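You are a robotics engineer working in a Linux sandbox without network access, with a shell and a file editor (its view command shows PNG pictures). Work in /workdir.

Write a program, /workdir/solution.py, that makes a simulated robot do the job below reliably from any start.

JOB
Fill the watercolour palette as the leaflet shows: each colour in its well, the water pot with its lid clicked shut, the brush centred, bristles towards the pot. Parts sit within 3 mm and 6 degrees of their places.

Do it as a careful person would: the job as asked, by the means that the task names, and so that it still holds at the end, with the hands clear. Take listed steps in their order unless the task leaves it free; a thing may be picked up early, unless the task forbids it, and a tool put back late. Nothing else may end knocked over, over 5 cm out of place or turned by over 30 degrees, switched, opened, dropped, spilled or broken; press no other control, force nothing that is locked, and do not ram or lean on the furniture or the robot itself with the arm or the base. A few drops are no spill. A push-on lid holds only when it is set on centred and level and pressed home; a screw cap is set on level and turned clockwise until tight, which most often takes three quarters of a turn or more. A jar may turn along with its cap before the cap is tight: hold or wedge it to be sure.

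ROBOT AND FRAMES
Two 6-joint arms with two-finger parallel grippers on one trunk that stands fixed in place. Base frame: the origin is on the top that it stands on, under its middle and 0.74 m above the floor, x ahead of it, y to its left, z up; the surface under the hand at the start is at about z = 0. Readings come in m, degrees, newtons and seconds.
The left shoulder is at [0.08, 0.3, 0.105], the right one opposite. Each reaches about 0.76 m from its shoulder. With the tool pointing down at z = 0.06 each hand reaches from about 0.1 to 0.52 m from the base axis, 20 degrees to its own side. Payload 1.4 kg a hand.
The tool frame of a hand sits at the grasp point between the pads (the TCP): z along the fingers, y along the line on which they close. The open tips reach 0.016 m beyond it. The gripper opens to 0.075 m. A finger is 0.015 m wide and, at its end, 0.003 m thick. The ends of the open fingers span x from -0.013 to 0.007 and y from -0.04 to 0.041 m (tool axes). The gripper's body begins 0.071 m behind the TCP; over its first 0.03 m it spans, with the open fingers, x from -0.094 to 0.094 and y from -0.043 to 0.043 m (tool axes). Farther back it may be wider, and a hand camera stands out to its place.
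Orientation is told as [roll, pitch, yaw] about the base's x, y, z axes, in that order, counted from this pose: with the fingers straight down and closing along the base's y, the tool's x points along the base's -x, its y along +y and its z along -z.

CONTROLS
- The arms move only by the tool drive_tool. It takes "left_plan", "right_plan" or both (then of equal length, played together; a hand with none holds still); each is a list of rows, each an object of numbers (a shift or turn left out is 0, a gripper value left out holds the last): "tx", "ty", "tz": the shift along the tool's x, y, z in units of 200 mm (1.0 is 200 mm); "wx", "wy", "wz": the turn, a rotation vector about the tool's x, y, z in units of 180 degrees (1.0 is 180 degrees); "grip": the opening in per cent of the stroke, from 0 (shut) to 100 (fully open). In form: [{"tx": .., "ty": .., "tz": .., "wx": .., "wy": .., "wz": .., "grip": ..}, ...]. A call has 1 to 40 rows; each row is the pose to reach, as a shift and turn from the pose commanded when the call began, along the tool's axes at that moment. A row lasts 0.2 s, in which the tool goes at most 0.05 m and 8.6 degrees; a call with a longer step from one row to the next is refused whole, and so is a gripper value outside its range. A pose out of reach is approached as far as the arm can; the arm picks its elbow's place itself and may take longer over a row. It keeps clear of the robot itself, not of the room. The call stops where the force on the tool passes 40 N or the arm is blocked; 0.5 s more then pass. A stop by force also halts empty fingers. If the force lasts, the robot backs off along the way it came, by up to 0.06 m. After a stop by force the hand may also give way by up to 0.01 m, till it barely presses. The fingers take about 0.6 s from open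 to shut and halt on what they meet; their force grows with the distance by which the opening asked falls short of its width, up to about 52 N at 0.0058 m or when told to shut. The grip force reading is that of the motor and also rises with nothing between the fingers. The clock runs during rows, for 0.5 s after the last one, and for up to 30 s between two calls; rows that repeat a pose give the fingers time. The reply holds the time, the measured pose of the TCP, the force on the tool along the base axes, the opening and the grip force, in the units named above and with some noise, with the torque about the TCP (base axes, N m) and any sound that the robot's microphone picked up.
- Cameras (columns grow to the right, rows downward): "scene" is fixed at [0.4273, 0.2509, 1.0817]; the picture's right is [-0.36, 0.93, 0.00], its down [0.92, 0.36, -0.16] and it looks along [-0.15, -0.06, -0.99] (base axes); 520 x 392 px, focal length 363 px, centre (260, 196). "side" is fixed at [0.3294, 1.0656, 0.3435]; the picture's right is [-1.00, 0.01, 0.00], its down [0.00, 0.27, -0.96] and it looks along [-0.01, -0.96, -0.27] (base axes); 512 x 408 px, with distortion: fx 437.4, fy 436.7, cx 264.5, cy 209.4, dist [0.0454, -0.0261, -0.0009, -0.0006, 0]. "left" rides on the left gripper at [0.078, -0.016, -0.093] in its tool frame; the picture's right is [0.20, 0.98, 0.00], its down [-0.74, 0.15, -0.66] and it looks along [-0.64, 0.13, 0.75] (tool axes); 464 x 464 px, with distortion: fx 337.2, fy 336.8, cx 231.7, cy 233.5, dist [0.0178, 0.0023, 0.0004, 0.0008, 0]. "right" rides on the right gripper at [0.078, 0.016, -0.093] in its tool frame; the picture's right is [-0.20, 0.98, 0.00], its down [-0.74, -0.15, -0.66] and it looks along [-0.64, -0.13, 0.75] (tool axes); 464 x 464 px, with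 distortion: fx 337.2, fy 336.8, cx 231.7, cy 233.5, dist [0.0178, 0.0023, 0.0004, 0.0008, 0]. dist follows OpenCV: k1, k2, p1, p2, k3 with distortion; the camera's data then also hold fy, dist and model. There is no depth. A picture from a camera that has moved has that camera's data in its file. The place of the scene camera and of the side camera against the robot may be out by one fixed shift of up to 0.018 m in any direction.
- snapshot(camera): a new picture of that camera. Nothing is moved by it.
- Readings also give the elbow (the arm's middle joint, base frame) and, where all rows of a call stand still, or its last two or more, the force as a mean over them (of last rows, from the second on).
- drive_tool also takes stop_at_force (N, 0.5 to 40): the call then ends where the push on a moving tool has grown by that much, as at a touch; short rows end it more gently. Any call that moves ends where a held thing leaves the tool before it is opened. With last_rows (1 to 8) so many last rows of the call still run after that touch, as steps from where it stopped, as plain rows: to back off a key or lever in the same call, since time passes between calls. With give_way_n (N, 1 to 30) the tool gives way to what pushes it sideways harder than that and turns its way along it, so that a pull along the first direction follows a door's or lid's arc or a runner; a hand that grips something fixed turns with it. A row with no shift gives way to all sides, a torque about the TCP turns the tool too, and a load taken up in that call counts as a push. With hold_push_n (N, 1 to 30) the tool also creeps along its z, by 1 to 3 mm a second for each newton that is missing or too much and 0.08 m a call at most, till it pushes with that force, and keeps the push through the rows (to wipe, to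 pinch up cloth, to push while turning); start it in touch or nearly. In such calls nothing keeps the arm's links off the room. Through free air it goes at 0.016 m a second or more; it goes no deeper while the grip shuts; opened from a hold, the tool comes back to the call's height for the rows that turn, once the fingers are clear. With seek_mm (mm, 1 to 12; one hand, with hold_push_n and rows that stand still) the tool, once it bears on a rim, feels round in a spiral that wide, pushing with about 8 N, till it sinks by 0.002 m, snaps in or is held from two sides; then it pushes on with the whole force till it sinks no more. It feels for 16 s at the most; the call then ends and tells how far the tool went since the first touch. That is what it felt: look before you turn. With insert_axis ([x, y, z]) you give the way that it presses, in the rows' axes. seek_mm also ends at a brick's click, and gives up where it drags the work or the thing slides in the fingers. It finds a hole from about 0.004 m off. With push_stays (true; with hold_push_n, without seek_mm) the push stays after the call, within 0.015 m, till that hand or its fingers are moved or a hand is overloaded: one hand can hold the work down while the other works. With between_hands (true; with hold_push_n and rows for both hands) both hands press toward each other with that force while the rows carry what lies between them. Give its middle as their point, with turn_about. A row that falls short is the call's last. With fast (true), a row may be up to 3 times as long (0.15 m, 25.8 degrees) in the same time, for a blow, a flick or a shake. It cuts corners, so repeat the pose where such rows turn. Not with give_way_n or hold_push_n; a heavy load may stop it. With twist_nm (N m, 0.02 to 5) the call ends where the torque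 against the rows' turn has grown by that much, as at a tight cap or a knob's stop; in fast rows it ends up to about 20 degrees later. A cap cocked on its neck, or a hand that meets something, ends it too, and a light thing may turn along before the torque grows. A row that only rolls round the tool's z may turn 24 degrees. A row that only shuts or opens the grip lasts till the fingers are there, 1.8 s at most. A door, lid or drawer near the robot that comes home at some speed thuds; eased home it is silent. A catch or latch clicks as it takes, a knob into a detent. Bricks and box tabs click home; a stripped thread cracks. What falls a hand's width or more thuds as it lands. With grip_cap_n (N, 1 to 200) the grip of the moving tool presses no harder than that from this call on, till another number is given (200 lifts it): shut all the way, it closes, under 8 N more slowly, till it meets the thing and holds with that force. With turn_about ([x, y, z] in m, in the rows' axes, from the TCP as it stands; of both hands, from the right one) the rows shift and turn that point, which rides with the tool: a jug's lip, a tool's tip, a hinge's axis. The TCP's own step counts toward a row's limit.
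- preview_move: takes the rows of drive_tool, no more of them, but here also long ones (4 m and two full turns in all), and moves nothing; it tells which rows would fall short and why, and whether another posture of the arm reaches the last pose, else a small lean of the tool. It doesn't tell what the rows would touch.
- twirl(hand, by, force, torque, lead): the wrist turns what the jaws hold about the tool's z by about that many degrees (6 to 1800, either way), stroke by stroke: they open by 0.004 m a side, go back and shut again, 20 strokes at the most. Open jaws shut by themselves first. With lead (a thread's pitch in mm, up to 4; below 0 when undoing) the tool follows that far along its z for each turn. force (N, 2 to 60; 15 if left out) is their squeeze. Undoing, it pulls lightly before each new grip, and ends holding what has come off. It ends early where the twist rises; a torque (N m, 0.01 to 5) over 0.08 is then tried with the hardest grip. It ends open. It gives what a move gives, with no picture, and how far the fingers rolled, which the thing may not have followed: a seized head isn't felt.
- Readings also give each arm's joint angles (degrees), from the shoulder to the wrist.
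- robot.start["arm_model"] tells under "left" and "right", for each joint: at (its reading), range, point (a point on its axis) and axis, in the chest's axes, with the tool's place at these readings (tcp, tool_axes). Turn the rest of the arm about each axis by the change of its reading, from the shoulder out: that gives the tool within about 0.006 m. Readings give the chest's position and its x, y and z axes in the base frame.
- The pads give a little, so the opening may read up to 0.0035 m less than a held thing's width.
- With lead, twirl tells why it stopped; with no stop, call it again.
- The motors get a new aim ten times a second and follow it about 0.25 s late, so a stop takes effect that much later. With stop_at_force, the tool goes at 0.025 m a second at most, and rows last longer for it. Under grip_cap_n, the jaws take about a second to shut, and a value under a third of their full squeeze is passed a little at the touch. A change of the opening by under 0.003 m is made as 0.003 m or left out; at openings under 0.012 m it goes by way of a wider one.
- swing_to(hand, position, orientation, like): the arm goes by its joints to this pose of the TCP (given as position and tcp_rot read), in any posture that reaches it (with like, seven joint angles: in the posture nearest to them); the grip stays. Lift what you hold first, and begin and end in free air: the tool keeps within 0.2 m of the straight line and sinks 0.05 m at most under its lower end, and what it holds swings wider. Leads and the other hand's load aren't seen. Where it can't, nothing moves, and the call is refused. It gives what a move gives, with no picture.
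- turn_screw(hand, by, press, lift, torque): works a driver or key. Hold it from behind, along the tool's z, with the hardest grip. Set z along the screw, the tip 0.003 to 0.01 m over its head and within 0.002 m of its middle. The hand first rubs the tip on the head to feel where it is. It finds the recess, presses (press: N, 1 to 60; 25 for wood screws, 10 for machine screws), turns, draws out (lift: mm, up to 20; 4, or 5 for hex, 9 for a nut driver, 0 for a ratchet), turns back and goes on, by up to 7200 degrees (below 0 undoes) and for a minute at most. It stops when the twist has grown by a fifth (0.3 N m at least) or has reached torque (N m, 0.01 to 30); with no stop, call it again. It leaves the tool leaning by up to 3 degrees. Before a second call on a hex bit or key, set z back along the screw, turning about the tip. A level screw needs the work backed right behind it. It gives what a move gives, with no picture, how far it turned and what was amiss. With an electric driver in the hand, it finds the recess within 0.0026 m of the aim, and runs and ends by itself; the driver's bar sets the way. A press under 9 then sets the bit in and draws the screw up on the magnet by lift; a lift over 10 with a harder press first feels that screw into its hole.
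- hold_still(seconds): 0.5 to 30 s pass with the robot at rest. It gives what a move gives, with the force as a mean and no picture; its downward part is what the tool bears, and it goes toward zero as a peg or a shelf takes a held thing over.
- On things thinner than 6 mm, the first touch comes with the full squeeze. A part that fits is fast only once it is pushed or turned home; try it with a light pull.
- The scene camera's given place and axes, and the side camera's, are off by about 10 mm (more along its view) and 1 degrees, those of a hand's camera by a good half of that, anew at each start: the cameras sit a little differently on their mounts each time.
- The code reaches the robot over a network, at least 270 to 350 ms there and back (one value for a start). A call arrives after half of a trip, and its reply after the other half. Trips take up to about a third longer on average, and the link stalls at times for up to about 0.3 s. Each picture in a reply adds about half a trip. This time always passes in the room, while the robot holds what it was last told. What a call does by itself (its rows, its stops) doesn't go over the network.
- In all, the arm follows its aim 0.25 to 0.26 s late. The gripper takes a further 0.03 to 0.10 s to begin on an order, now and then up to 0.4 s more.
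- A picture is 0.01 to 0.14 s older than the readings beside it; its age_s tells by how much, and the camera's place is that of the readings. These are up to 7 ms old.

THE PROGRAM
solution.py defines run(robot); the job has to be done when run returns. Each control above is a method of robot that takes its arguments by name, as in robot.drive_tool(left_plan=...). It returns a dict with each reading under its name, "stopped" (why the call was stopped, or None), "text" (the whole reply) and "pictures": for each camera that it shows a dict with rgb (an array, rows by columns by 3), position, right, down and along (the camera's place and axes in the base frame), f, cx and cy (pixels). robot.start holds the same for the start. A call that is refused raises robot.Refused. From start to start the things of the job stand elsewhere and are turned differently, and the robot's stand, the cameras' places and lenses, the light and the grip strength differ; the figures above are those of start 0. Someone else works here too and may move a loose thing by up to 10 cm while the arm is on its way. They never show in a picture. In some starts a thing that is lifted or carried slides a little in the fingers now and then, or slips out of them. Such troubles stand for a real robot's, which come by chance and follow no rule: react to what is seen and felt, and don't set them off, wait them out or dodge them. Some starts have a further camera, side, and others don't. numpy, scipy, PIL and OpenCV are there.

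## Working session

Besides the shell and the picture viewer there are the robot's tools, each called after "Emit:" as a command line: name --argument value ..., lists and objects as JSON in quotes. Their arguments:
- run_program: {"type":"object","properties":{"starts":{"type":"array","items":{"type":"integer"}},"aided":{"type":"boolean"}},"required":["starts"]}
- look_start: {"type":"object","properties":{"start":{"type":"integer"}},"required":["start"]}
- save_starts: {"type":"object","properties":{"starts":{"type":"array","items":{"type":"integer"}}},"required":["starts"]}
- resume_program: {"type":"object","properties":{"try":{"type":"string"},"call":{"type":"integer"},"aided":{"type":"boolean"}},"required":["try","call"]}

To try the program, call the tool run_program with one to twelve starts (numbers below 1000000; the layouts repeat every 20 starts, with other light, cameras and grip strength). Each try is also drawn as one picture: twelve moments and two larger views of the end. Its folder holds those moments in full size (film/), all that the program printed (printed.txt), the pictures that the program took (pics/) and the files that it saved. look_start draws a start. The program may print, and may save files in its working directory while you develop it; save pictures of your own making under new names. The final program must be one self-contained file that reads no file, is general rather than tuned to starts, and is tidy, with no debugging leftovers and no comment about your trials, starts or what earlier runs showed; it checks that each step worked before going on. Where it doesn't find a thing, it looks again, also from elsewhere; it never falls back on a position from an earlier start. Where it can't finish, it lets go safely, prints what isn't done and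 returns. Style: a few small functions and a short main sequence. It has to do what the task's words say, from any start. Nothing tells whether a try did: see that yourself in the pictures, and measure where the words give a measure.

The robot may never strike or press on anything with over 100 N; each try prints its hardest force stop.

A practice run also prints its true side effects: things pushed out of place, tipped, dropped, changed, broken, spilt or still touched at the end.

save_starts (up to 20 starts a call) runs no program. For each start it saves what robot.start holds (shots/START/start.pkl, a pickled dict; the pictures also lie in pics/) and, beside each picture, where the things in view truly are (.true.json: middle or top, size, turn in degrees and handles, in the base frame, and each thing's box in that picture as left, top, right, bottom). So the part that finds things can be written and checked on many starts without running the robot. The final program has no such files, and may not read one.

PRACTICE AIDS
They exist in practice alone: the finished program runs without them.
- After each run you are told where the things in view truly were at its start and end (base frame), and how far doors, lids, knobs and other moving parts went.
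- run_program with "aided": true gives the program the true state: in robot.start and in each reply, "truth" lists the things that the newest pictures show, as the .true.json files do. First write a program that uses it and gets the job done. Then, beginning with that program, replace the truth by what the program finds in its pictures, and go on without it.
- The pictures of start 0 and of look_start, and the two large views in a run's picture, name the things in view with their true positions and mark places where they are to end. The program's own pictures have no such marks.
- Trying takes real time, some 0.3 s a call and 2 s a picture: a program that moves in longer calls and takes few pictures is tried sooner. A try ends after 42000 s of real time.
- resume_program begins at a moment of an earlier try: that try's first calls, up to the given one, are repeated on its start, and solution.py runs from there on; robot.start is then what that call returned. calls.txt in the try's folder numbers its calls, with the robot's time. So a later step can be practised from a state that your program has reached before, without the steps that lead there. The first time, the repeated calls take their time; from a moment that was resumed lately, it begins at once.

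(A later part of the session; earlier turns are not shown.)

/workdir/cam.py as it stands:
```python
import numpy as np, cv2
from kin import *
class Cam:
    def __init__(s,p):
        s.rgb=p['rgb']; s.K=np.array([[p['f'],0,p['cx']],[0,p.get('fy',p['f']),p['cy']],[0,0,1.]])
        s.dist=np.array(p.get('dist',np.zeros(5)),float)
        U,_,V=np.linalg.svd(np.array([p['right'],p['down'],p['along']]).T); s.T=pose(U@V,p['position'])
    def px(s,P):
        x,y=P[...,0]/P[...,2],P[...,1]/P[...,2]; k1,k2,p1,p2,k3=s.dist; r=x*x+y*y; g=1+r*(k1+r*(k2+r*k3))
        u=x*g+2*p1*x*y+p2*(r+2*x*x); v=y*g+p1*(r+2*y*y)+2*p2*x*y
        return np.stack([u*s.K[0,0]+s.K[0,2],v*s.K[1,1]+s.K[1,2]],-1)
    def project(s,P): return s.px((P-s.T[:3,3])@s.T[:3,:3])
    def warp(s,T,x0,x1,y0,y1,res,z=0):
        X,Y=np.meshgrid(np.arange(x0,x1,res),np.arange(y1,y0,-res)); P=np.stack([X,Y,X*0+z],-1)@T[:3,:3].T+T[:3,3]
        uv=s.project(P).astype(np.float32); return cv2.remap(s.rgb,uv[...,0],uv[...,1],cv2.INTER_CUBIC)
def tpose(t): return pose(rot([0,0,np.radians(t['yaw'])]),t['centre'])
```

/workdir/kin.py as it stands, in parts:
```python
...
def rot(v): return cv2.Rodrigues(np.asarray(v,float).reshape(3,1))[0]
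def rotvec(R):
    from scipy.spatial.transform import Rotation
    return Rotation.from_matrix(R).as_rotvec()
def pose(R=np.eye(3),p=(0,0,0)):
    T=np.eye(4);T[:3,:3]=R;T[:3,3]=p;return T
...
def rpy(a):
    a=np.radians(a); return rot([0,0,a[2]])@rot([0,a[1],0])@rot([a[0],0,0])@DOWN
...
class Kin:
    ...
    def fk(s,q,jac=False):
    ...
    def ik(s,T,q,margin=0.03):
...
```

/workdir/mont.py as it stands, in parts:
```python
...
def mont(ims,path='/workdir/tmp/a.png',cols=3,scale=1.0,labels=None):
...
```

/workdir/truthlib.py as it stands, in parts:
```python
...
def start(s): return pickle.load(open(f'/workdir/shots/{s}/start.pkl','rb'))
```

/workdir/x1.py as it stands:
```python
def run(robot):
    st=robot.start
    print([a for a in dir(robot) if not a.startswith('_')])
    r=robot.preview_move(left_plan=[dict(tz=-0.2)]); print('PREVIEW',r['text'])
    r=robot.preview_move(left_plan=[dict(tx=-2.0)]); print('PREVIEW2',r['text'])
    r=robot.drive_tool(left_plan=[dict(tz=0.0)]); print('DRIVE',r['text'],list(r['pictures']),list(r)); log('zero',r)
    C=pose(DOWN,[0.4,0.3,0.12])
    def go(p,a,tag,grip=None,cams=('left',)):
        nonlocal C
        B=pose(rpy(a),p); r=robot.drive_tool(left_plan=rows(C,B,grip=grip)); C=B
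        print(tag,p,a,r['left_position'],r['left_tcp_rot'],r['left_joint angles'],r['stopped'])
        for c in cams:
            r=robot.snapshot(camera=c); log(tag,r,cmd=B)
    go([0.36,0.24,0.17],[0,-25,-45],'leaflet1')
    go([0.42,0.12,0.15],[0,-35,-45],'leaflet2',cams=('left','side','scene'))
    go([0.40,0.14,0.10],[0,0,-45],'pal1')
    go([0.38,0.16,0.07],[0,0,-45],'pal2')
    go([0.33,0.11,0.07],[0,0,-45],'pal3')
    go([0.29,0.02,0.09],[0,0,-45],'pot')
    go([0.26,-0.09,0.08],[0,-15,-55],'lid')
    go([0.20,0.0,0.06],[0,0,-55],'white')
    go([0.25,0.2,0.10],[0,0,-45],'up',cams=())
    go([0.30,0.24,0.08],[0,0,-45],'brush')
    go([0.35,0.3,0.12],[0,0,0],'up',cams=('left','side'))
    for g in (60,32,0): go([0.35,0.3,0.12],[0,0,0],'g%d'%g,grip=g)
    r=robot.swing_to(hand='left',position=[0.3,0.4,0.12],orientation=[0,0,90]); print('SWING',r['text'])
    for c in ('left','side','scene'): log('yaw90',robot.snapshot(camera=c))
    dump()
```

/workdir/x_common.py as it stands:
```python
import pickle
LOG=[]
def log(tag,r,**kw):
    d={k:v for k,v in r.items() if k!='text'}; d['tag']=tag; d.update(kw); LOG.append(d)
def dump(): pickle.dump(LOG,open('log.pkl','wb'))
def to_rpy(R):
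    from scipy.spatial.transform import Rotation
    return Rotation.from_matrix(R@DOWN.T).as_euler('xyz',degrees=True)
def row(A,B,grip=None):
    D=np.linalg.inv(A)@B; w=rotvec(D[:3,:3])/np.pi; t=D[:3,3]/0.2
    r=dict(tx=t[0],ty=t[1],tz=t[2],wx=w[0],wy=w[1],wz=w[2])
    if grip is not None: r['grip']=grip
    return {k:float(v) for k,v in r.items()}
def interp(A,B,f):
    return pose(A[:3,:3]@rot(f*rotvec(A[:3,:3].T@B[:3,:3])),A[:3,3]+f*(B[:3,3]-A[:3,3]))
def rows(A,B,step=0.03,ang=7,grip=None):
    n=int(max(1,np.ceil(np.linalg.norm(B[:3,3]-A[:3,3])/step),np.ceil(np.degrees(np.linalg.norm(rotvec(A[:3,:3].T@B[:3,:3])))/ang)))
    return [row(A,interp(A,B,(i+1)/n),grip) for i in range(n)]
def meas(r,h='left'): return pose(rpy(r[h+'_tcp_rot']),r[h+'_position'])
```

```bash
cd /workdir; cat > an1.py <<'E'
from cam import *; from truthlib import *; from mont import *
exec(open('x_common.py').read())
np.set_printoptions(precision=1,suppress=True,linewidth=170)
s=3
L=pickle.load(open(f'runs/004_start{s}/log.pkl','rb')); k=Kin(start(s),'left')
for l in L:
    if l['tag'] in('view','base','step0','step2'):
        q=np.radians(np.array(l['left_joint angles'])[J]); qc,_=k.ik(l['cmd'],q); qm,_=k.ik(meas(l),q)
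        if l['tag']=='view' and L.index(l)>16: continue
        print(l['tag'],(meas(l)[:3,3]-l['cmd'][:3,3])*1000,np.degrees(qm-qc).round(2).tolist(),l['left_ft_force'],'' if l['tag']=='view' else (meas(l)[:3,3])*1000)
E
python3 - <<'E'
exec(open('/workdir/an1.py').read().replace("L.index(l)>16","[id(a) for a in L].index(id(l))>16"))
ims=[]
for s in (0,3,8):
    L=pickle.load(open(f'runs/004_start{s}/log.pkl','rb'))
    ims+=[l['pictures']['left']['rgb'] for l in L[:4]]
mont(ims,cols=4,scale=0.8)
E
```

```text
Traceback (most recent call last):
  File "<stdin>", line 1, in <module>
  File "<string>", line 8, in <module>
KeyError: 'left_joint angles'
```

View /workdir/tmp/a.png

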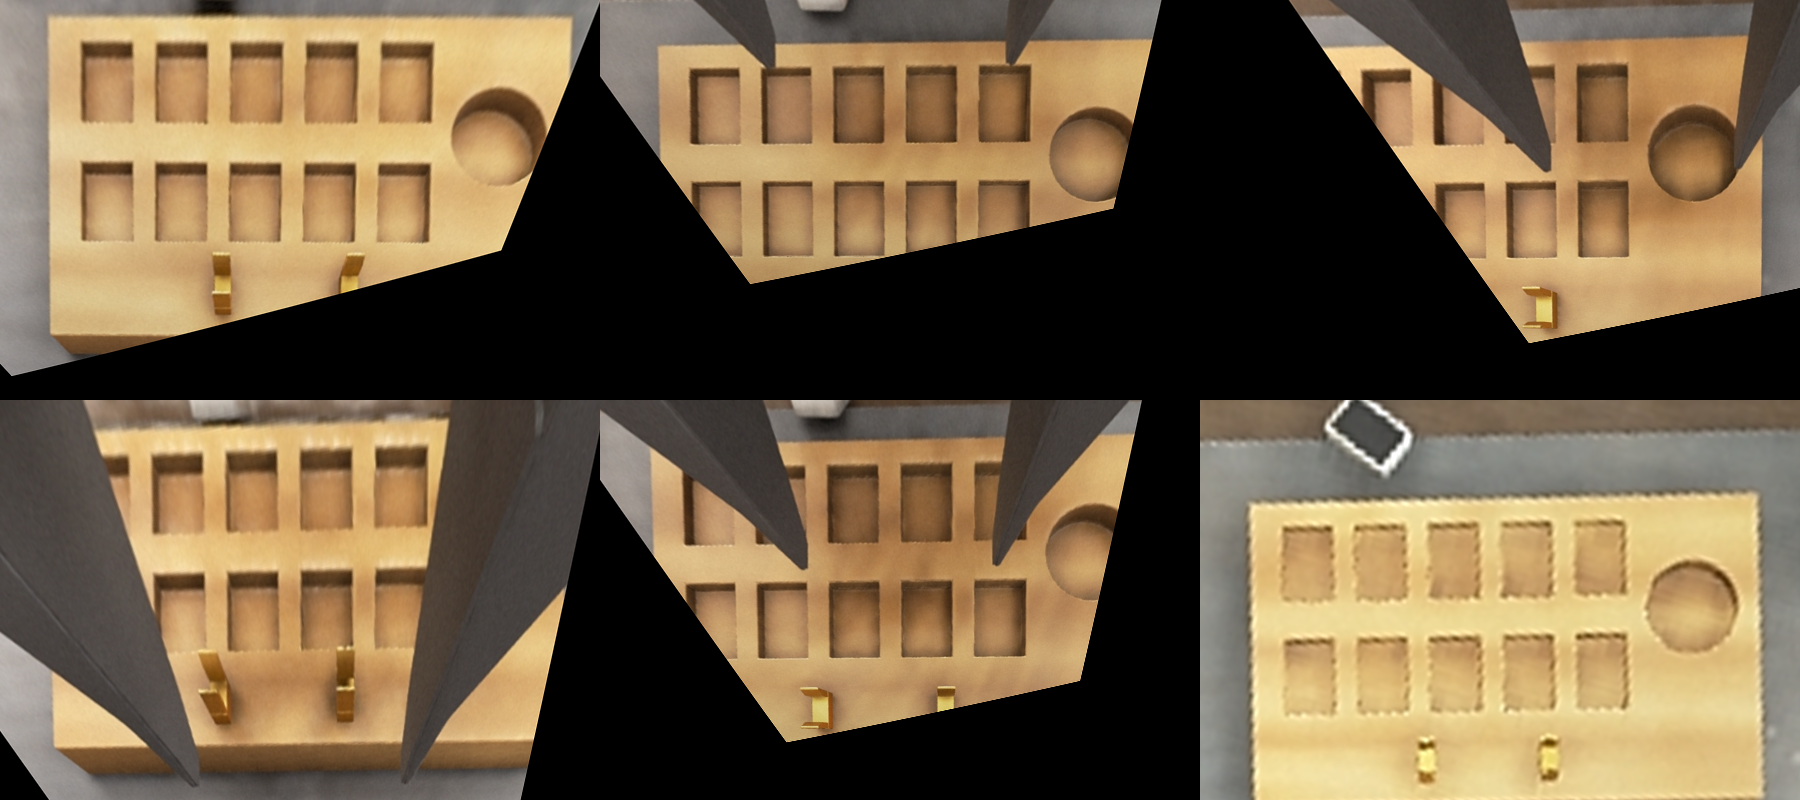

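```bash
cd /workdir; python3 - <<'E'
import pickle
L=pickle.load(open('runs/004_start3/log.pkl','rb'))
print({k:v for k,v in L[10].items() if k not in('pictures','cmd')}); print({k:v for k,v in L[10]['pictures']['left'].items() if k!='rgb'})
E
head -12 runs/004_start3/calls.txt | cut -c1-200
```

```text
{'stopped': None, 'taken': '', 'tag': 'view'}
{'position': array([0.2947, 0.1655, 0.2271]), 'right': array([-0.109 ,  0.99  , -0.0894]), 'down': array([0.7899, 0.1409, 0.5968]), 'along': array([ 0.6035, -0.0056, -0.7973]), 'f': 337.2, 'cx': 231.7, 'cy': 233.5, 'fy': 336.8, 'dist': array([0.0178, 0.0023, 0.0004, 0.0008, 0.    ]), 'model': 'radial', 'age_s': 0.032}
1 1.5 s swing_to
2 2.7 s drive_tool
3 3.1 s snapshot
4 4.5 s drive_tool
5 4.9 s snapshot
6 6.3 s drive_tool
7 6.6 s snapshot
8 8.0 s drive_tool
9 8.4 s snapshot
10 10.0 s drive_tool
11 10.3 s snapshot
12 12.7 s drive_tool
```

```bash
cd /workdir; cat > an1.py <<'E'
from cam import *; from truthlib import *; from mont import *
exec(open('x_common.py').read())
np.set_printoptions(precision=1,suppress=True,linewidth=170)
def load(s,run='004'):
    L=pickle.load(open(f'runs/{run}_start{s}/log.pkl','rb')); st=start(s); k=Kin(st,'left')
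    M=np.linalg.inv(k.T0)@Cam(st['pictures']['left']).T
    for l in L:
        l['cam']=Cam(l['pictures']['left']); l['T']=l['cam'].T@np.linalg.inv(M)
        l['q'],_=k.ik(l['T'],k.q0,0); l['qc'],_=k.ik(l['cmd'],l['q'],0)
    return L,k,M
if __name__=='__main__':
    L,k,M=load(3); print(M.round(4).tolist())
    for i,l in enumerate(L):
        if l['tag'] in('view','base','step0','step2'):
            if l['tag']=='view' and i>14: continue
            print(l['tag'],(l['T'][:3,3]-l['cmd'][:3,3])*1000,np.degrees(l['q']-l['qc']).round(2).tolist(),np.degrees(l['qc']-L[i-1]['qc']) if l['tag']=='view' else (l['T'][:3,3])*1000)
    ims=[]
    for s in (0,3,8):
        L=pickle.load(open(f'runs/004_start{s}/log.pkl','rb'))
        ims+=[l['pictures']['left']['rgb'] for l in L[:4]]
    mont(ims,cols=4,scale=0.7)
E
python3 an1.py
```

```text
[[0.2036, -0.7391, -0.642, 0.077], [0.9791, 0.1534, 0.1338, -0.0166], [-0.0004, -0.6558, 0.7549, -0.0941], [0.0, 0.0, 0.0, 1.0]]
view [-1.   1.5 -1. ] [-0.14, -0.26, 0.57, -0.22, 0.05, 0.28] [ 28.4  17.4 -18.4 -13.8  12.4   5.8]
view [ 1.1  0.1 -1.9] [0.1, 0.11, 0.29, -0.6, 0.28, -0.28] [-11.5 -17.7  19.4   9.   -9.4  54.8]
view [-0.1  2.4  0.6] [-0.31, -0.1, -0.01, 0.33, -0.0, -0.11] [ 16.5  10.   -9.5  -9.7  -2.  -87.3]
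view [ 0.8 -1.5  0.5] [0.26, -0.19, 0.08, -0.39, 0.14, -0.04] [-16.8  15.1 -26.2  22.8 -10.3  21.6]
view [ 0.6  0.7 -0.9] [-0.43, 0.44, -0.28, 0.24, -0.41, -0.02] [ 12.7 -24.8  31.3  -5.1   2.2 -87.2]
view [ 1.  -1.   1.5] [0.13, -0.14, -0.23, -0.13, -0.02, -0.19] [-10.6  22.8 -25.4   5.1   0.8 105.5]
view [ 0.8  0.4 -2.9] [-0.19, 0.52, -0.08, -0.02, -0.14, 0.12] [ 14.9  -6.4   7.7 -10.8   8.8 -78.7]
view [-0.6 -1.5  0.7] [0.05, -0.65, 0.7, -0.66, -0.51, -0.44] [ -1.   12.7 -14.2   7.7   1.6  13.1]
view [ 0.3 -2.  -1.1] [0.32, 0.48, -0.25, 0.02, -0.07, -0.11] [-15.  -29.7  32.1  -4.   -1.1 127.7]
view [-0.6 -1.1 -0.4] [0.07, -0.57, 0.75, -0.67, -0.26, 0.36] [ -0.6  15.7  -8.8   3.1   2.9 -14.2]
base [1.3 0.7 0.4] [-0.03, -0.53, 0.6, -0.79, 0.28, -0.36] [381.3 160.7  70.4]
step0 [2.1 0.2 0.4] [-0.02, -0.34, 0.3, -0.71, 0.27, -0.28] [381.1 160.2  70.4]
step0 [ 3.  -0.2  0.4] [-0.03, -0.11, -0.03, -0.6, 0.27, -0.28] [381.  159.8  70.4]
step0 [ 3.6 -0.1  0.2] [-0.08, 0.04, -0.19, -0.56, 0.27, -0.28] [380.6 159.9  70.2]
step0 [ 2.   1.1 -1.7] [-0.14, 0.23, 0.04, -0.39, 0.27, -0.34] [378.  161.1  68.3]
step0 [ 2.2  0.6 -1.7] [-0.1, 0.31, -0.07, -0.35, 0.26, -0.25] [377.2 160.6  68.3]
step0 [ 0.7  1.7 -2.3] [-0.14, 0.21, 0.25, -0.29, 0.26, -0.29] [374.7 161.7  67.7]
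step0 [ 1.6  1.5 -2. ] [-0.19, 0.35, -0.02, -0.21, 0.26, -0.31] [374.6 161.5  68. ]
step0 [ 2.5  1.5 -2. ] [-0.25, 0.53, -0.28, -0.12, 0.26, -0.38] [374.5 161.5  68. ]
step0 [ 1.6  1.8 -1.9] [-0.22, 0.34, -0.02, -0.18, 0.25, -0.33] [374.6 161.8  68.1]
step0 [ 0.8  2.2 -1.9] [-0.22, 0.14, 0.28, -0.27, 0.25, -0.26] [374.8 162.2  68.1]
step0 [ 0.8  2.  -1.1] [-0.2, -0.1, 0.39, -0.4, 0.26, -0.24] [375.8 162.   68.9]
step0 [-0.   2.1 -1.1] [-0.17, -0.3, 0.68, -0.5, 0.26, -0.17] [376.  162.1  68.9]
step0 [ 0.4  1.3 -0.1] [-0.09, -0.44, 0.61, -0.57, 0.24, -0.11] [377.4 161.3  69.9]
step0 [1.  0.6 0.7] [-0.04, -0.45, 0.42, -0.57, 0.24, -0.01] [379.  160.6  70.7]
step0 [1.4 0.2 0.2] [-0.01, -0.34, 0.36, -0.65, 0.25, 0.01] [380.4 160.2  70.2]
step0 [1.1 0.1 0. ] [0.02, -0.4, 0.5, -0.72, 0.25, 0.08] [381.1 160.1  70. ]
step2 [ 0.4 -1.2 -2.9] [0.18, 0.42, 0.07, -0.37, 0.19, 0.4] [380.4 158.8  68.1]
step2 [ 1.1 -0.3 -3.5] [0.05, 0.47, 0.13, -0.48, 0.22, 0.25] [381.1 159.7  68.5]
step2 [ 0.9 -0.3 -3.6] [0.05, 0.51, 0.1, -0.43, 0.2, 0.24] [380.9 159.7  69.4]
step2 [ 2.1 -0.  -2.9] [-0.06, 0.54, -0.14, -0.38, 0.21, 0.13] [382.1 160.   71.1]
step2 [ 1.6  0.1 -3.7] [-0.04, 0.54, 0.07, -0.5, 0.21, 0.11] [381.6 160.1  71.3]
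step2 [ 2.  -0.1 -2.9] [-0.05, 0.55, -0.14, -0.36, 0.21, 0.1] [382.  159.9  73.1]
step2 [ 2.2 -0.4 -2.9] [-0.02, 0.56, -0.16, -0.42, 0.2, 0.13] [382.2 159.6  74.1]
step2 [ 1.9 -0.  -3.6] [-0.05, 0.55, 0.03, -0.52, 0.2, 0.12] [381.9 160.   74.4]
step2 [ 2.4 -0.  -2.5] [-0.09, 0.48, -0.15, -0.43, 0.2, 0.1] [382.4 160.   74.5]
step2 [ 1.9 -0.4 -1.7] [0.0, 0.51, -0.35, -0.15, 0.2, 0.14] [381.9 159.6  74.3]
step2 [ 1.6 -0.  -0.9] [-0.03, 0.47, -0.45, 0.08, 0.2, 0.13] [381.6 160.   74.1]
step2 [ 1.6 -0.   0.1] [-0.03, 0.45, -0.65, 0.29, 0.2, 0.13] [381.6 160.   74.1]
step2 [ 0.1  0.6 -0.1] [-0.02, 0.36, -0.42, 0.45, 0.2, 0.15] [380.1 160.6  72.9]
step2 [0.3 0.3 0.4] [0.01, 0.35, -0.55, 0.52, 0.2, 0.16] [380.3 160.3  72.4]
step2 [-0.1  0.8  0.5] [-0.03, 0.29, -0.47, 0.58, 0.19, 0.13] [379.9 160.8  71.5]
step2 [ 0.4  1.1 -0.2] [-0.1, 0.32, -0.37, 0.38, 0.19, 0.08] [380.4 161.1  69.8]
```

```bash
cd /workdir; python3 - <<'E'
from an1 import *
ims=[]
for s,idx in ((0,(0,2)),(3,(0,2)),(8,(0,3))):
    L=pickle.load(open(f'runs/004_start{s}/log.pkl','rb'))
    ims+=[L[i]['pictures']['left']['rgb'] for i in idx]
g=lambda im:(255*(im/255.)**0.6).astype(np.uint8)
ims=[g(i[140:]) for i in ims]
mont([ims[i] for i in (0,2,4,1,3,5)],cols=3,scale=1.4)
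E
```

```text
(no output)
```

View /workdir/tmp/a.png

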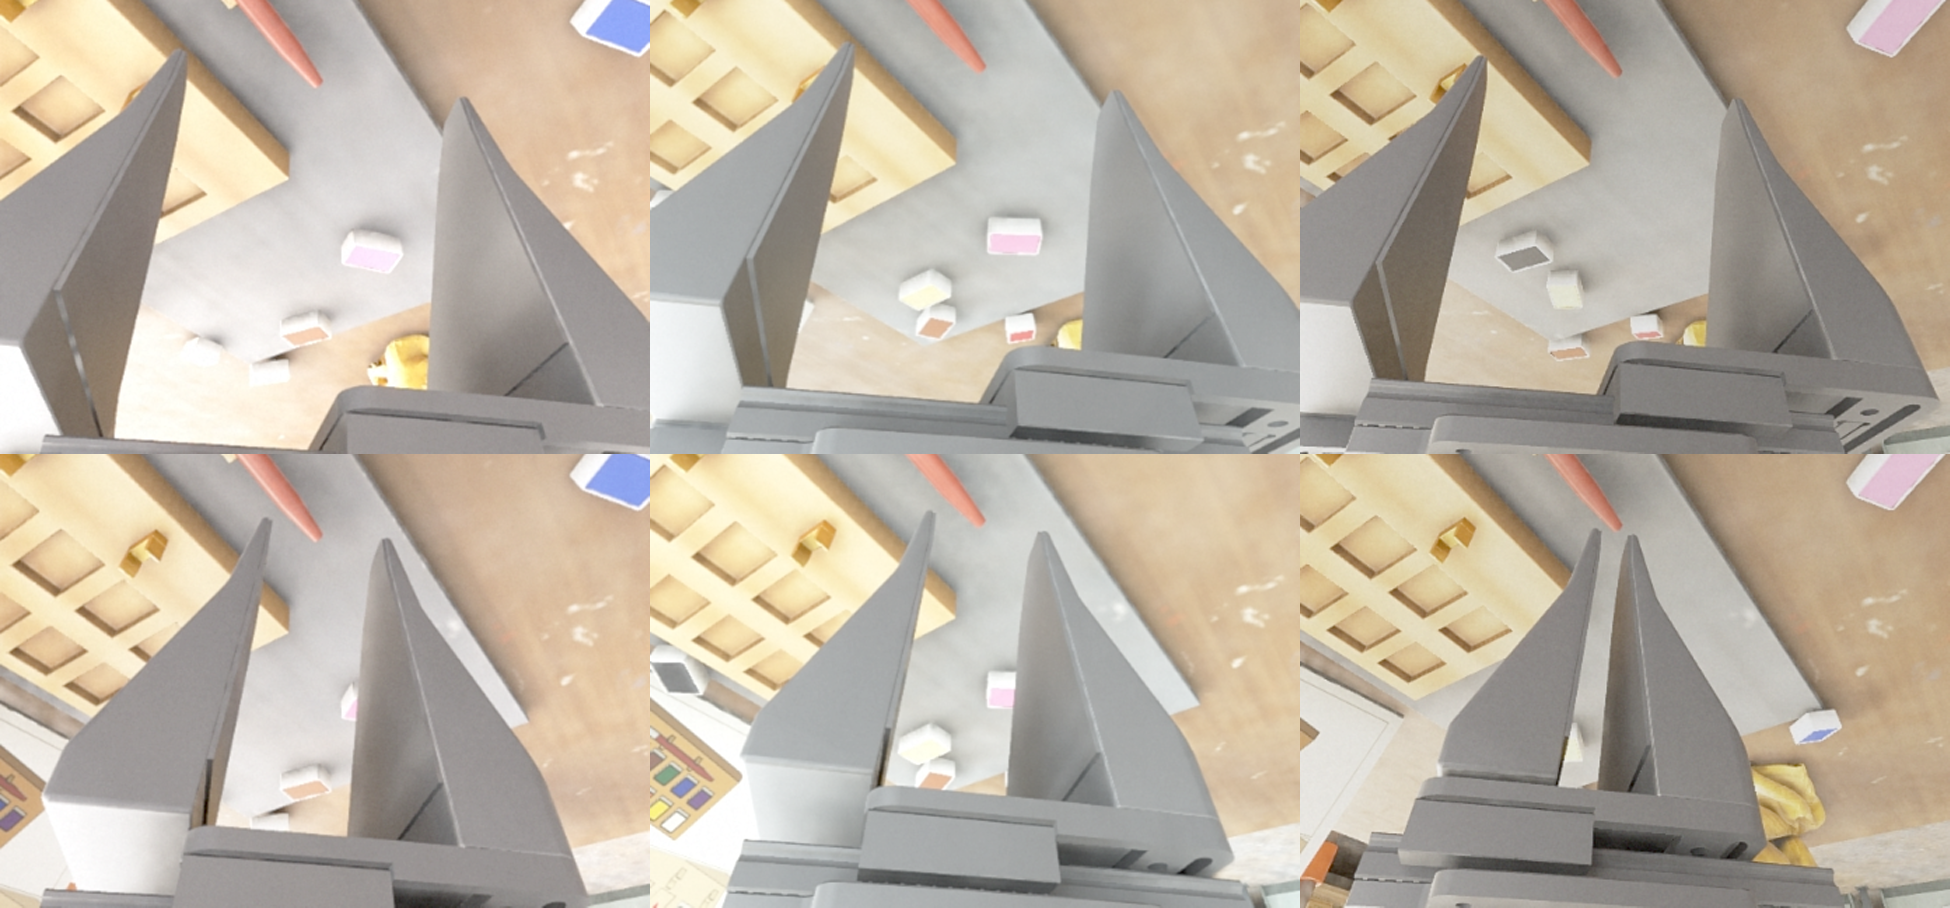

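```bash
cd /workdir; cat > edgefit.py <<'E'
from cam import *
from scipy.optimize import least_squares
def prep(c):
    if not hasattr(c,'g'):
        c.f=cv2.GaussianBlur(c.rgb.astype(np.float32),(0,0),0.7); c.g=c.f.mean(2)
    return c
def seg(a,b,out,n,trim=0.1):
    a,b=np.array(a,float),np.array(b,float); t=np.linspace(trim,1-trim,n)[:,None]
    d=(b-a)/np.linalg.norm(b-a)
    return np.hstack([a+t*(b-a),np.tile(d,(n,1)),np.tile(np.array(out,float),(n,1))])
def rect(cx,cy,w,h,z,sgn,n=(4,5),trim=0.12):
    x0,x1,y0,y1=cx-w/2,cx+w/2,cy-h/2,cy+h/2
    return np.vstack([seg((x0,y0,z),(x1,y0,z),(0,-sgn,0),n[0],trim),seg((x0,y1,z),(x1,y1,z),(0,sgn,0),n[0],trim),seg((x0,y0,z),(x0,y1,z),(-sgn,0,0),n[1],trim),seg((x1,y0,z),(x1,y1,z),(sgn,0,0),n[1],trim)])
def circ(cx,cy,r,z,sgn,n=24):
    a=np.arange(n)*2*np.pi/n; u=np.c_[np.cos(a),np.sin(a),0*a]
    return np.hstack([u*r+[cx,cy,z],np.c_[-u[:,1],u[:,0],0*a],u*sgn])
def geom(c,T,E):
    P=E[:,:3]@T[:3,:3].T+T[:3,3]; uv=c.px(P); t=c.px(P+1e-4*E[:,3:6]@T[:3,:3].T)-uv; o=c.px(P+1e-4*E[:,6:9]@T[:3,:3].T)-uv
    t/=np.linalg.norm(t,axis=1)[:,None]+1e-12; n=np.c_[-t[:,1],t[:,0]]; n*=np.where((n*o).sum(1)<0,-1,1)[:,None]
    return uv,t,n
def search(c,uv,t,n,rng,pol=1):
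    prep(c); s=np.arange(-rng-1,rng+1.01,0.5)
    pts=uv[:,None,None]+s[None,:,None,None]*n[:,None,None]+np.array([-2,-1,0,1,2.])[None,None,:,None]*t[:,None,None]
    m=pts.reshape(len(uv),-1,2).astype(np.float32)
    pr=cv2.remap(c.f,m[...,0],m[...,1],cv2.INTER_CUBIC,borderMode=cv2.BORDER_REPLICATE).reshape(len(uv),len(s),5,3).mean(2)
    d=pr[:,2:]-pr[:,:-2]; s=s[1:-1]
    g=np.where(np.reshape(pol,(-1,1))!=0,np.reshape(pol,(-1,1))*d.mean(2),np.sqrt((d*d).mean(2)))
    pk=(g[:,1:-1]>=g[:,:-2])&(g[:,1:-1]>=g[:,2:])
    i=np.argmax(np.where(pk,np.maximum(g[:,1:-1],0)*np.exp(-0.5*(s[1:-1]/(0.7*rng))**2),0),1)+1; r=np.arange(len(uv))
    a,b,e=g[r,i-1],g[r,i],g[r,i+1]
    off=s[i]+0.5*np.clip(0.5*(a-e)/np.minimum(a-2*b+e,-1e-6),-1,1)
    H,W=c.g.shape; ok=(uv>3).all(1)&(uv[:,0]<W-4)&(uv[:,1]<H-4)&pk[r,i-1]
    return off,np.where(ok,np.maximum(b,0),0)
def delta(x,piv=np.zeros(3)):
    R=rot(x[3:]); return pose(R,x[:3]+piv-R@piv)
def fit(c,T,E,pol,rngs=(10,6,4,3,2,2),vis=None,sig=(0.02,0.1)):
    x=np.zeros(6); T0=T; W0=np.diag(np.repeat(1/np.array(sig)**2,3))
    for rng in rngs:
        uv,t,n=geom(c,T,E); off,st=search(c,uv,t,n,rng,pol); w0=st/(st+4)*(st>1.5)
        if vis is not None: w0=w0*vis(uv)
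        tgt=uv+off[:,None]*n
        for it in range(4):
            P=E[:,:3]@T0[:3,:3].T+T0[:3,3]
            f=lambda x:((c.px(E[:,:3]@(T0@delta(x))[:3,:3].T+(T0@delta(x))[:3,3])-tgt)*n).sum(1)
            r=f(x); Jm=np.stack([(f(x+1e-6*e)-r)/1e-6 for e in np.eye(6)],1)
            w=w0/(1+(r/(0.2*rng))**2)/0.4**2
            H=Jm.T@(Jm*w[:,None])+W0; x=x-np.linalg.solve(H,Jm.T@(w*r)+W0@x)
        T=T0@delta(x)
    r=f(x); return T,dict(tgt=tgt,n=n,w=w0,r=r,inl=(w0>0.3)&(np.abs(r)<0.7),cov=np.linalg.inv(H))
def coarse(c,T,E,pol,R=30,vis=None):
    prep(c); g=cv2.GaussianBlur(c.g,(0,0),1.8); gx,gy=cv2.Sobel(g,cv2.CV_32F,1,0)/8,cv2.Sobel(g,cv2.CV_32F,0,1)/8
    m=1/(np.hypot(gx,gy)+2); gx=np.pad(gx*m,R); gy=np.pad(gy*m,R); best=(-1,T)
    for dz in (0.95,1,1.05):
      for a in (-0.04,0,0.04):
        Tt=pose(rot([0,0,a]))@T; Tt[:3,3]+=0; Tt=Tt.copy()
        P=E[:,:3]@Tt[:3,:3].T+Tt[:3,3]; uv=c.px(P); ok=(uv>0).all(1)&(uv<462).all(1)&(P[:,2]>0.03)
        zc=np.median(P[ok,2]); Tt[2,3]+=(dz-1)*zc
        uv,t,n=geom(c,Tt,E); ok&=(uv>0).all(1)&(uv<462).all(1)
        if vis is not None: ok&=vis(uv)>0
        S=np.zeros((2*R+1,2*R+1),np.float32)
        for (u,v),nn,p in zip(uv[ok].round().astype(int),n[ok],np.broadcast_to(pol,len(E))[ok]):
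            d=gx[v:v+2*R+1,u:u+2*R+1]*nn[0]+gy[v:v+2*R+1,u:u+2*R+1]*nn[1]; S+=np.maximum(d*p,0)**2 if p else d*d
        S/=ok.sum(); j=np.unravel_index(S.argmax(),S.shape)
        if S[j]>best[0]: best=(S[j],pose(rot([-(j[0]-R)/337*0.85,(j[1]-R)/337*0.85,0]))@Tt)
    return best[1]
def pal_model(p):
    x0,pitch,y0,y1,w,h,px,py,pr=p
    E=[rect(x0+i*pitch,y,w,h,0,1) for i in range(5) for y in (y0,y1)]+[circ(px,py,pr,0,1)]
    O=rect(0,0,0.25,0.15,0,-1,(30,18),0.02)
    return np.vstack(E+[O]),np.r_[np.ones(sum(map(len,E))),np.zeros(len(O))]
def fingers_open(uv):
    m=np.ones((464,464),np.uint8)
    cv2.fillPoly(m,[np.array([[130,160],[145,175],[110,400],[220,375],[292,375],[305,210],[330,195],[464,340],[464,464],[0,464],[0,270]])],0)
    u=np.clip(uv.round().astype(int),0,463); return m[u[:,1],u[:,0]]
E
cat > an2.py <<'E'
from an1 import *; from edgefit import *
np.set_printoptions(precision=2)
p=np.array([-0.097,0.036,0.044,-0.013,0.0252,0.0375,0.0905,0.018,0.023])
PAL=pose(rot([0,0,np.radians(-135)]),[0.375,0.163,0.029])
D={}
for s in (0,3,8):
    L,k,M=load(s); D[s]=L
    E,pol=pal_model(p); prev=None
    for l in L[5:]:
        c=l['cam']; T=np.linalg.inv(c.T)@PAL
        T=coarse(c,T,E,pol,vis=fingers_open) if not l['tag'].startswith('step') else np.linalg.inv(c.T)@prev
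        l['Tc'],l['info']=fit(c,T,E,pol,vis=fingers_open); prev=c.T@l['Tc']
    print(s,[int(l['info']['inl'].sum()) for l in L[5:31]])
V=[l for L in D.values() for l in L[5:29] if l['info']['inl'].sum()>90]
for rep in range(3):
    E,pol=pal_model(p)
    for l in V: l['Tc'],l['info']=fit(l['cam'],l['Tc'],E,pol,rngs=(3,2,2),vis=fingers_open)
    H=np.zeros((9,9));g=np.zeros(9)
    for l in V:
        I=l['info']
        def f(z):
            E,_=pal_model(p+z[6:]);T=l['Tc']@delta(z[:6]); return ((l['cam'].px(E[:,:3]@T[:3,:3].T+T[:3,3])-I['tgt'])*I['n']).sum(1)
        r=f(np.zeros(15));Jm=np.stack([(f(1e-6*e)-r)/1e-6 for e in np.eye(15)],1); w=I['w']/(1+(r/0.6)**2)
        A=Jm.T@(Jm*w[:,None]);b=Jm.T@(w*r); Ai=np.linalg.inv(A[:6,:6])
        H+=A[6:,6:]-A[6:,:6]@Ai@A[:6,6:]; g+=b[6:]-A[6:,:6]@Ai@b[:6]
    p=p-np.linalg.solve(H,g); print(p*1000,np.mean([l['info']['inl'].sum() for l in V]))
E,pol=pal_model(p)
for s,L in D.items():
    for l in L[5:]: l['Tc'],l['info']=fit(l['cam'],l['Tc'],E,pol,rngs=(3,2,2),vis=fingers_open)
pickle.dump({s:[{k:l[k] for k in('tag','T','q','qc','cmd','Tc','info')} for l in L[5:]] for s,L in D.items()},open('tmp/palfit.pkl','wb'))
E
time python3 an2.py
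```

```text
0 [152, 132, 183, 207, 134, 190, 137, 118, 131, 85, 161, 204, 176, 125, 150, 195, 183, 120, 188, 178, 155, 147, 210, 207, 150, 149]
3 [164, 135, 179, 200, 130, 193, 139, 130, 161, 109, 175, 164, 175, 118, 154, 210, 144, 123, 195, 187, 176, 148, 212, 201, 156, 155]
8 [174, 139, 201, 212, 144, 193, 139, 121, 140, 104, 119, 216, 185, 129, 152, 209, 194, 136, 200, 196, 164, 159, 213, 217, 165, 160]
[-96.8   36.04  44.4  -12.07  25.27  37.46  91.67  18.96  22.79] 166.1549295774648
[-96.58  35.95  44.76 -11.29  25.21  37.23  92.11  19.7   22.82] 184.92957746478874
[-96.51  35.93  44.84 -11.12  25.2   37.18  92.12  19.84  22.81] 204.57746478873239
real	0m21.242s
user	0m20.010s
sys	0m1.138s
```

```bash
cd /workdir; sed -i 's/^p=np.array.*/p=np.array([-0.0965,0.036,0.045,-0.011,0.0252,0.0372,0.092,0.020,0.0228])/' an2.py; python3 an2.py | tail -2; cat > an3.py <<'E'
from an1 import *; from edgefit import *
np.set_printoptions(precision=2)
D=pickle.load(open('tmp/palfit.pkl','rb'))
for s,L in D.items():
    st=start(s);k=Kin(st,'left'); M=np.linalg.inv(k.T0)@Cam(st['pictures']['left']).T
    PAL=pose(rot([0,0,np.radians(-135)]),[0.375,0.163,0.029])
    V=[l for l in L if l['tag'] in('view','base')]
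    def res(x,V,mode):
        out=[]
        for l in V:
            q=l['q']+x[:6]
            if mode>=1:
                T,Jm,P=k.fk(l['q'],True)
                # gravity torque of point masses
                ms=[(1.3,(P[1]+P[2])/2,2),(1.0,(P[2]+P[3])/2,3),(0.5,P[4],4),(0.4,P[4],5),(0.8,(T@[-0.044,0,-0.11,1])[:3],6)]
                tau=np.array([sum(m*np.cross(c-P[j],[0,0,-9.8])@Jm[3:,j] for m,c,n in ms if n>j) for j in range(6)])
                q=q+x[13:19]*tau*0.01
            C=k.fk(q)@M@delta(x[6:12]); Tt=PAL@pose(p=[0,0,x[12]])@np.linalg.inv(l['Tc'])
            A=C@np.linalg.inv(M); B=Tt@np.linalg.inv(M)
            out.append(np.r_[(B[:3,3]-A[:3,3])*1000,np.degrees(rotvec(B[:3,:3]@A[:3,:3].T))])
        return np.array(out)
    print('start',s,'raw mean',res(np.zeros(19),V,0).mean(0),'sd',res(np.zeros(19),V,0).std(0))
    for mode in (0,1):
        pr=np.r_[[0.04]*6,[0.005]*3,[0.01]*3,0.002,[1]*6]
        o=least_squares(lambda x:np.r_[(res(x,V,mode)*[1,1,1,3,3,3]).ravel(),x/pr],np.zeros(19),x_scale=pr,loss='soft_l1')
        print(' mode',mode,'sd',res(o.x,V,mode).std(0),'dq',np.degrees(o.x[:6]),'cam',o.x[6:9]*1000,np.degrees(o.x[9:12]),'z',round(o.x[12]*1000,1),o.x[13:] if mode else '')
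    S=[l for l in L if l['tag'].startswith('step')]; r=res(o.x,S,1); print(' steps sd',r.std(0),'max',np.abs(r-r.mean(0)).max(0))
    if s==3:
        print(res(o.x,V,1)[:12]); print(r[::3])
E
python3 an3.py
```

```text
[-96.49  35.93  44.86 -11.08  25.2   37.17  92.13  19.88  22.81] 204.08333333333334
[-96.49  35.93  44.86 -11.08  25.19  37.17  92.13  19.87  22.81] 204.08333333333334
start 0 raw mean [ 0.9   1.93 -2.72  1.81  0.32  0.03] sd [0.65 1.01 0.72 0.17 0.19 0.2 ]
 mode 0 sd [0.56 0.99 0.57 0.09 0.14 0.12] dq [ 0.42  0.83 -0.48  0.63  1.58  0.32] cam [0.08 0.34 0.96] [ 0.16 -0.01 -0.04] z -0.2 
 mode 1 sd [0.49 0.85 0.28 0.08 0.09 0.12] dq [ 0.44  1.35 -1.73  0.69  1.58  0.34] cam [ 0.17 -0.79  2.11] [ 0.14 -0.03 -0.06] z -0.6 [-0.   -0.11  0.28  0.95  0.01  0.  ]
 steps sd [0.25 0.61 0.19 0.02 0.05 0.08] max [0.63 1.14 0.38 0.06 0.15 0.26]
start 3 raw mean [-1.39 -0.29  4.74  0.48  0.31 -2.82] sd [1.3  1.5  0.46 0.39 0.35 0.14]
 mode 0 sd [0.5  0.71 0.28 0.1  0.14 0.13] dq [ 0.1   0.35 -0.2   0.31  0.09 -2.61] cam [-2.24  3.24 -5.84] [-0.03 -0.12  0.12] z 0.6 
 mode 1 sd [0.39 0.65 0.29 0.08 0.08 0.12] dq [ 0.11  0.28 -1.07  0.37  0.1  -2.59] cam [-2.19  2.   -4.55] [-0.06 -0.12  0.12] z 0.3 [-0.    0.01  0.16  1.03  0.51 -0.  ]
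 steps sd [0.27 0.61 0.15 0.03 0.04 0.08] max [0.7  1.3  0.28 0.05 0.09 0.17]
[[-0.18 -0.41  0.17 -0.07  0.05 -0.09]
 [-0.68 -0.54  0.42  0.01 -0.06 -0.16]
 [ 0.66  0.82 -0.25  0.1  -0.06  0.07]
 [-0.16 -0.81  0.2   0.13 -0.02 -0.17]
 [ 0.1   0.43 -0.44 -0.02  0.09  0.14]
 [ 0.16  0.32  0.06  0.04  0.04 -0.02]
 [ 0.03  0.54 -0.39  0.01  0.12  0.09]
 [-0.33 -1.28 -0.32 -0.06  0.05 -0.17]
 [-0.65 -0.72  0.2   0.04  0.03 -0.14]
 [ 0.08 -0.95  0.63 -0.19 -0.03 -0.02]
 [ 0.33  0.98 -0.11  0.1  -0.02  0.13]
 [ 0.34  0.49  0.17 -0.02 -0.03  0.21]]
[[ 0.24 -0.05 -0.02  0.05 -0.05 -0.06]
 [ 0.22  0.33 -0.29  0.1   0.01  0.04]
 [ 0.61  1.11 -0.12  0.11  0.04  0.12]
 [ 0.44  0.42 -0.11  0.1   0.01  0.03]
 [ 0.34  0.09  0.15  0.08 -0.02  0.  ]
 [ 0.15 -0.46  0.09  0.05 -0.05 -0.06]
 [ 0.51  0.66 -0.02  0.06 -0.06  0.08]
 [ 0.7   1.34  0.13  0.08 -0.04  0.15]
 [ 0.57  0.64 -0.14  0.06 -0.01  0.05]
 [ 0.04 -0.4  -0.16  0.1   0.03 -0.09]
 [ 0.23 -0.4  -0.28  0.1   0.   -0.1 ]
 [ 0.   -0.6  -0.19  0.06  0.   -0.09]
 [ 0.18 -0.52 -0.25  0.06 -0.03 -0.06]
 [ 0.39 -0.59 -0.02  0.07 -0.05 -0.07]
 [ 0.17 -0.33  0.05  0.1  -0.   -0.06]
 [ 0.11  0.06 -0.15  0.11  0.05 -0.05]]
start 8 raw mean [-4.76  3.14  6.83  0.46  0.28 -0.12] sd [5.4  6.   1.22 0.1  0.11 0.12]
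 mode 0 sd [0.55 0.73 0.35 0.09 0.12 0.12] dq [ 0.01  0.28  0.01  0.18  0.25 -0.2 ] cam [  3.49   0.52 -12.26] [-0.06  0.06 -0.04] z 0.3 
 mode 1 sd [0.41 0.61 0.32 0.08 0.08 0.12] dq [ 0.02  0.32 -1.57  0.29  0.26 -0.19] cam [  3.55  -0.74 -10.97] [-0.08  0.05 -0.04] z 0.0 [ 0.   -0.01  0.37  0.91  0.25 -0.  ]
 steps sd [0.35 0.61 0.14 0.02 0.04 0.08] max [0.77 0.93 0.32 0.05 0.08 0.12]
```

```bash
cd /workdir; cat > x3.py <<'E'
def run(robot):
    st=robot.start; rng=np.random.default_rng(1); k=Kin(st,'left')
    B=pose(rpy([0,0,-45]),[0.38,0.16,0.08])
    robot.swing_to(hand='left',position=[0.38,0.16,0.08],orientation=[0,0,-45]); C=B
    qb,_=k.ik(B,k.q0); off=np.linalg.inv(k.fk(qb))@B
    def play(qs,tag,**kw):
        nonlocal C
        Ts=[k.fk(q) for q in qs]
        r=robot.drive_tool(left_plan=[row(C,T) for T in Ts]); C=Ts[-1]
        q,_=k.ik(meas(r),qs[-1],0); LOG.append(dict(tag=tag,q=q,qc=qs[-1],ja=r['left_joint angles'],f=r['left_ft_force'],**kw)); return q
    band=np.radians([0.3,0.55,0.7,0.6,0.3,0.35])
    q=play([qb]*2,'init')
    def target():
        T=B.copy(); T[:3,3]+=rng.uniform(-0.003,0.003,3); T[:3,:3]=rot(rng.uniform(-0.01,0.01,3))@T[:3,:3]; return k.ik(T,qb)[0]
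    for i in range(12):
        t=target(); q=play([t]*2,'plain',t=t)
    for name,amps,rep in (('d1',np.linspace(2.2,0.5,10),1),('d2',np.linspace(1.8,0.6,8),2),('d3',np.linspace(2.0,0.6,24),1),('d4',np.linspace(3,0.5,6),1)):
        for i in range(12):
            t=target(); q=play([t+band*a*(-1)**j for j,a in enumerate(amps) for _ in range(rep)]+[t],name,t=t)
    for i in range(80):
        a=rng.uniform(0.5,2.6,6)*rng.choice([-1,1],6)
        a=np.where(np.abs(q-qb)>0.02,-np.sign(q-qb)*np.abs(a),a)
        q0=q; q=play([q+band*a,q,q],'pulse',a=a,q0=q0)
    up=B.copy(); up[2,3]+=0.02
    for name,n in (('app4',4),('app10',10)):
      for i in range(10):
        t=target(); T=k.fk(t); U=T.copy(); U[2,3]+=0.02; qu=k.ik(U,t)[0]+np.radians([1.5,0,0,0,1.5,1.5])
        q=play([qu]*3+[qu+(t-qu)*(j+1)/n for j in range(n)],name,t=t)
    dump()
E
cat kin.py x_common.py x3.py > solution.py
```

```text
(no output)
```

Emit:
run_program --starts '[3]'

```text
start 3: the program crashed; ended at 177 s after 51 calls; force stops 0; side effects: none; picture: runs/005_start3/film.png
truly, at the start (base frame, m): beech palette middle [0.375, 0.163, 0.028], turned -135.0 degrees; white watercolour pan middle [0.242, 0.041, 0.016], turned -78.0 degrees; yellow watercolour pan middle [0.568, 0.299, 0.016], turned -132.0 degrees; orange watercolour pan middle [0.223, -0.157, 0.011], turned -90.0 degrees; red watercolour pan middle [0.625, 0.39, 0.012], turned 103.0 degrees; pink watercolour pan middle [0.487, 0.354, 0.016], turned -173.0 degrees; purple watercolour pan middle [0.11, 0.049, 0.016], turned -86.0 degrees; blue watercolour pan middle [0.556, 0.454, 0.012], turned -155.0 degrees; green watercolour pan middle [0.117, 0.164, 0.007], turned -53.0 degrees; brown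 watercolour pan middle [0.617, 0.313, 0.016], turned -105.0 degrees; black watercolour pan middle [0.501, 0.129, 0.016], turned 96.0 degrees; steel water pot middle [0.286, -0.018, 0.027], turned -135.0 degrees; wash brush middle [0.288, 0.247, 0.022], turned -135.0 degrees; teal pot lid middle [0.152, -0.083, 0.012], turned 153.0 degrees; watercolour palette leaflet middle [0.548, -0.01, 0.133], turned -135.0 degrees
truly, at the end (base frame, m): beech palette middle [0.375, 0.163, 0.028], turned -135.0 degrees; white watercolour pan middle [0.242, 0.041, 0.016], turned -78.0 degrees; yellow watercolour pan middle [0.568, 0.299, 0.016], turned -132.0 degrees; orange watercolour pan middle [0.223, -0.157, 0.011], turned -90.0 degrees; red watercolour pan middle [0.625, 0.39, 0.012], turned 103.0 degrees; pink watercolour pan middle [0.487, 0.354, 0.016], turned -173.0 degrees; purple watercolour pan middle [0.11, 0.049, 0.016], turned -86.0 degrees; blue watercolour pan middle [0.556, 0.454, 0.012], turned -155.0 degrees; green watercolour pan middle [0.117, 0.164, 0.007], turned -53.0 degrees; brown watercolour pan middle [0.617, 0.313, 0.016], turned -105.0 degrees; black watercolour pan middle [0.501, 0.129, 0.016], turned 96.0 degrees; steel water pot middle [0.286, -0.018, 0.027], turned -135.0 degrees; wash brush middle [0.288, 0.247, 0.022], turned -135.0 degrees; teal pot lid middle [0.152, -0.083, 0.012], turned 153.0 degrees; watercolour board middle [0.361, 0.177, 0.009], turned -135.0 degrees; watercolour palette leaflet middle [0.548, -0.01, 0.133], turned -135.0 degrees
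Traceback (most recent call last):
  File "solution.py", line 75, in run
    t=target(); q=play([t+band*a*(-1)**j for j,a in enumerate(amps) for _ in range(rep)]+[t],name,t=t)
                  ~~~~^^^^^^^^^^^^^^^^^^^^^^^^^^^^^^^^^^^^^^^^^^^^^^^^^^^^^^^^^^^^^^^^^^^^^^^^^^^^^^^^
  File "solution.py", line 65, in play
    r=robot.drive_tool(left_plan=[row(C,T) for T in Ts]); C=Ts[-1]
Refused: row 2 steps farther than a row can; nothing moved
```

```bash
cd /workdir; sed -i 's/t+band\*a\*(-1)\*\*j/t+band*[1,1,-1,1,1,1]*a*(-1)**j/' x3.py; cat kin.py x_common.py x3.py > solution.py
cat > an4.py <<'E'
import sys
from an1 import *
np.set_printoptions(precision=2)
L=pickle.load(open(sys.argv[1]+'/log.pkl','rb')); k=Kin(start(3),'left')
for tag in dict.fromkeys(l['tag'] for l in L):
    S=[l for l in L if l['tag']==tag and 't' in l]
    if not S: continue
    e=np.degrees([l['q']-l['t'] for l in S]); p=np.array([k.fk(l['q'])[:3,3]-k.fk(l['t'])[:3,3] for l in S])*1000
    print(tag,'mean',e.mean(0),'sd',e.std(0),'| mm',p.mean(0),p.std(0))
S=[l for l in L if l['tag']=='pulse']
if S:
  a=np.array([l['a'] for l in S]); d=np.degrees([l['q']-l['q0'] for l in S])*np.sign(a)
  for lo in np.arange(0.5,2.6,0.3):
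    m=(abs(a)>=lo)&(abs(a)<lo+0.3); print(round(lo,1),np.array([d[m[:,j],j].mean() for j in range(6)]),np.array([d[m[:,j],j].std() for j in range(6)]))
E
```

```text
(no output)
```

Emit:
run_program --starts '[3]'

```text
start 3: the program ran to its end; ended at 378 s after 162 calls; force stops 0; side effects: none; picture: runs/006_start3/film.png
truly, at the start (base frame, m): beech palette middle [0.375, 0.163, 0.028], turned -135.0 degrees; white watercolour pan middle [0.242, 0.041, 0.016], turned -78.0 degrees; yellow watercolour pan middle [0.568, 0.299, 0.016], turned -132.0 degrees; orange watercolour pan middle [0.223, -0.157, 0.011], turned -90.0 degrees; red watercolour pan middle [0.625, 0.39, 0.012], turned 103.0 degrees; pink watercolour pan middle [0.487, 0.354, 0.016], turned -173.0 degrees; purple watercolour pan middle [0.11, 0.049, 0.016], turned -86.0 degrees; blue watercolour pan middle [0.556, 0.454, 0.012], turned -155.0 degrees; green watercolour pan middle [0.117, 0.164, 0.007], turned -53.0 degrees; brown watercolour pan middle [0.617, 0.313, 0.016], turned -105.0 degrees; black watercolour pan middle [0.501, 0.129, 0.016], turned 96.0 degrees; steel water pot middle [0.286, -0.018, 0.027], turned -135.0 degrees; wash brush middle [0.288, 0.247, 0.022], turned -135.0 degrees; teal pot lid middle [0.152, -0.083, 0.012], turned 153.0 degrees; watercolour palette leaflet middle [0.548, -0.01, 0.133], turned -135.0 degrees
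truly, at the end (base frame, m): beech palette middle [0.375, 0.163, 0.028], turned -135.0 degrees; white watercolour pan middle [0.242, 0.041, 0.016], turned -78.0 degrees; yellow watercolour pan middle [0.568, 0.299, 0.016], turned -132.0 degrees; orange watercolour pan middle [0.223, -0.157, 0.011], turned -90.0 degrees; red watercolour pan middle [0.625, 0.39, 0.012], turned 103.0 degrees; pink watercolour pan middle [0.487, 0.354, 0.016], turned -173.0 degrees; purple watercolour pan middle [0.11, 0.049, 0.016], turned -86.0 degrees; blue watercolour pan middle [0.556, 0.454, 0.012], turned -155.0 degrees; green watercolour pan middle [0.117, 0.164, 0.007], turned -53.0 degrees; brown watercolour pan middle [0.617, 0.313, 0.016], turned -105.0 degrees; black watercolour pan middle [0.501, 0.129, 0.016], turned 96.0 degrees; steel water pot middle [0.286, -0.018, 0.027], turned -135.0 degrees; wash brush middle [0.288, 0.247, 0.022], turned -135.0 degrees; teal pot lid middle [0.152, -0.083, 0.012], turned 153.0 degrees; watercolour board middle [0.361, 0.177, 0.009], turned -135.0 degrees; watercolour palette leaflet middle [0.548, -0.01, 0.133], turned -135.0 degrees
```

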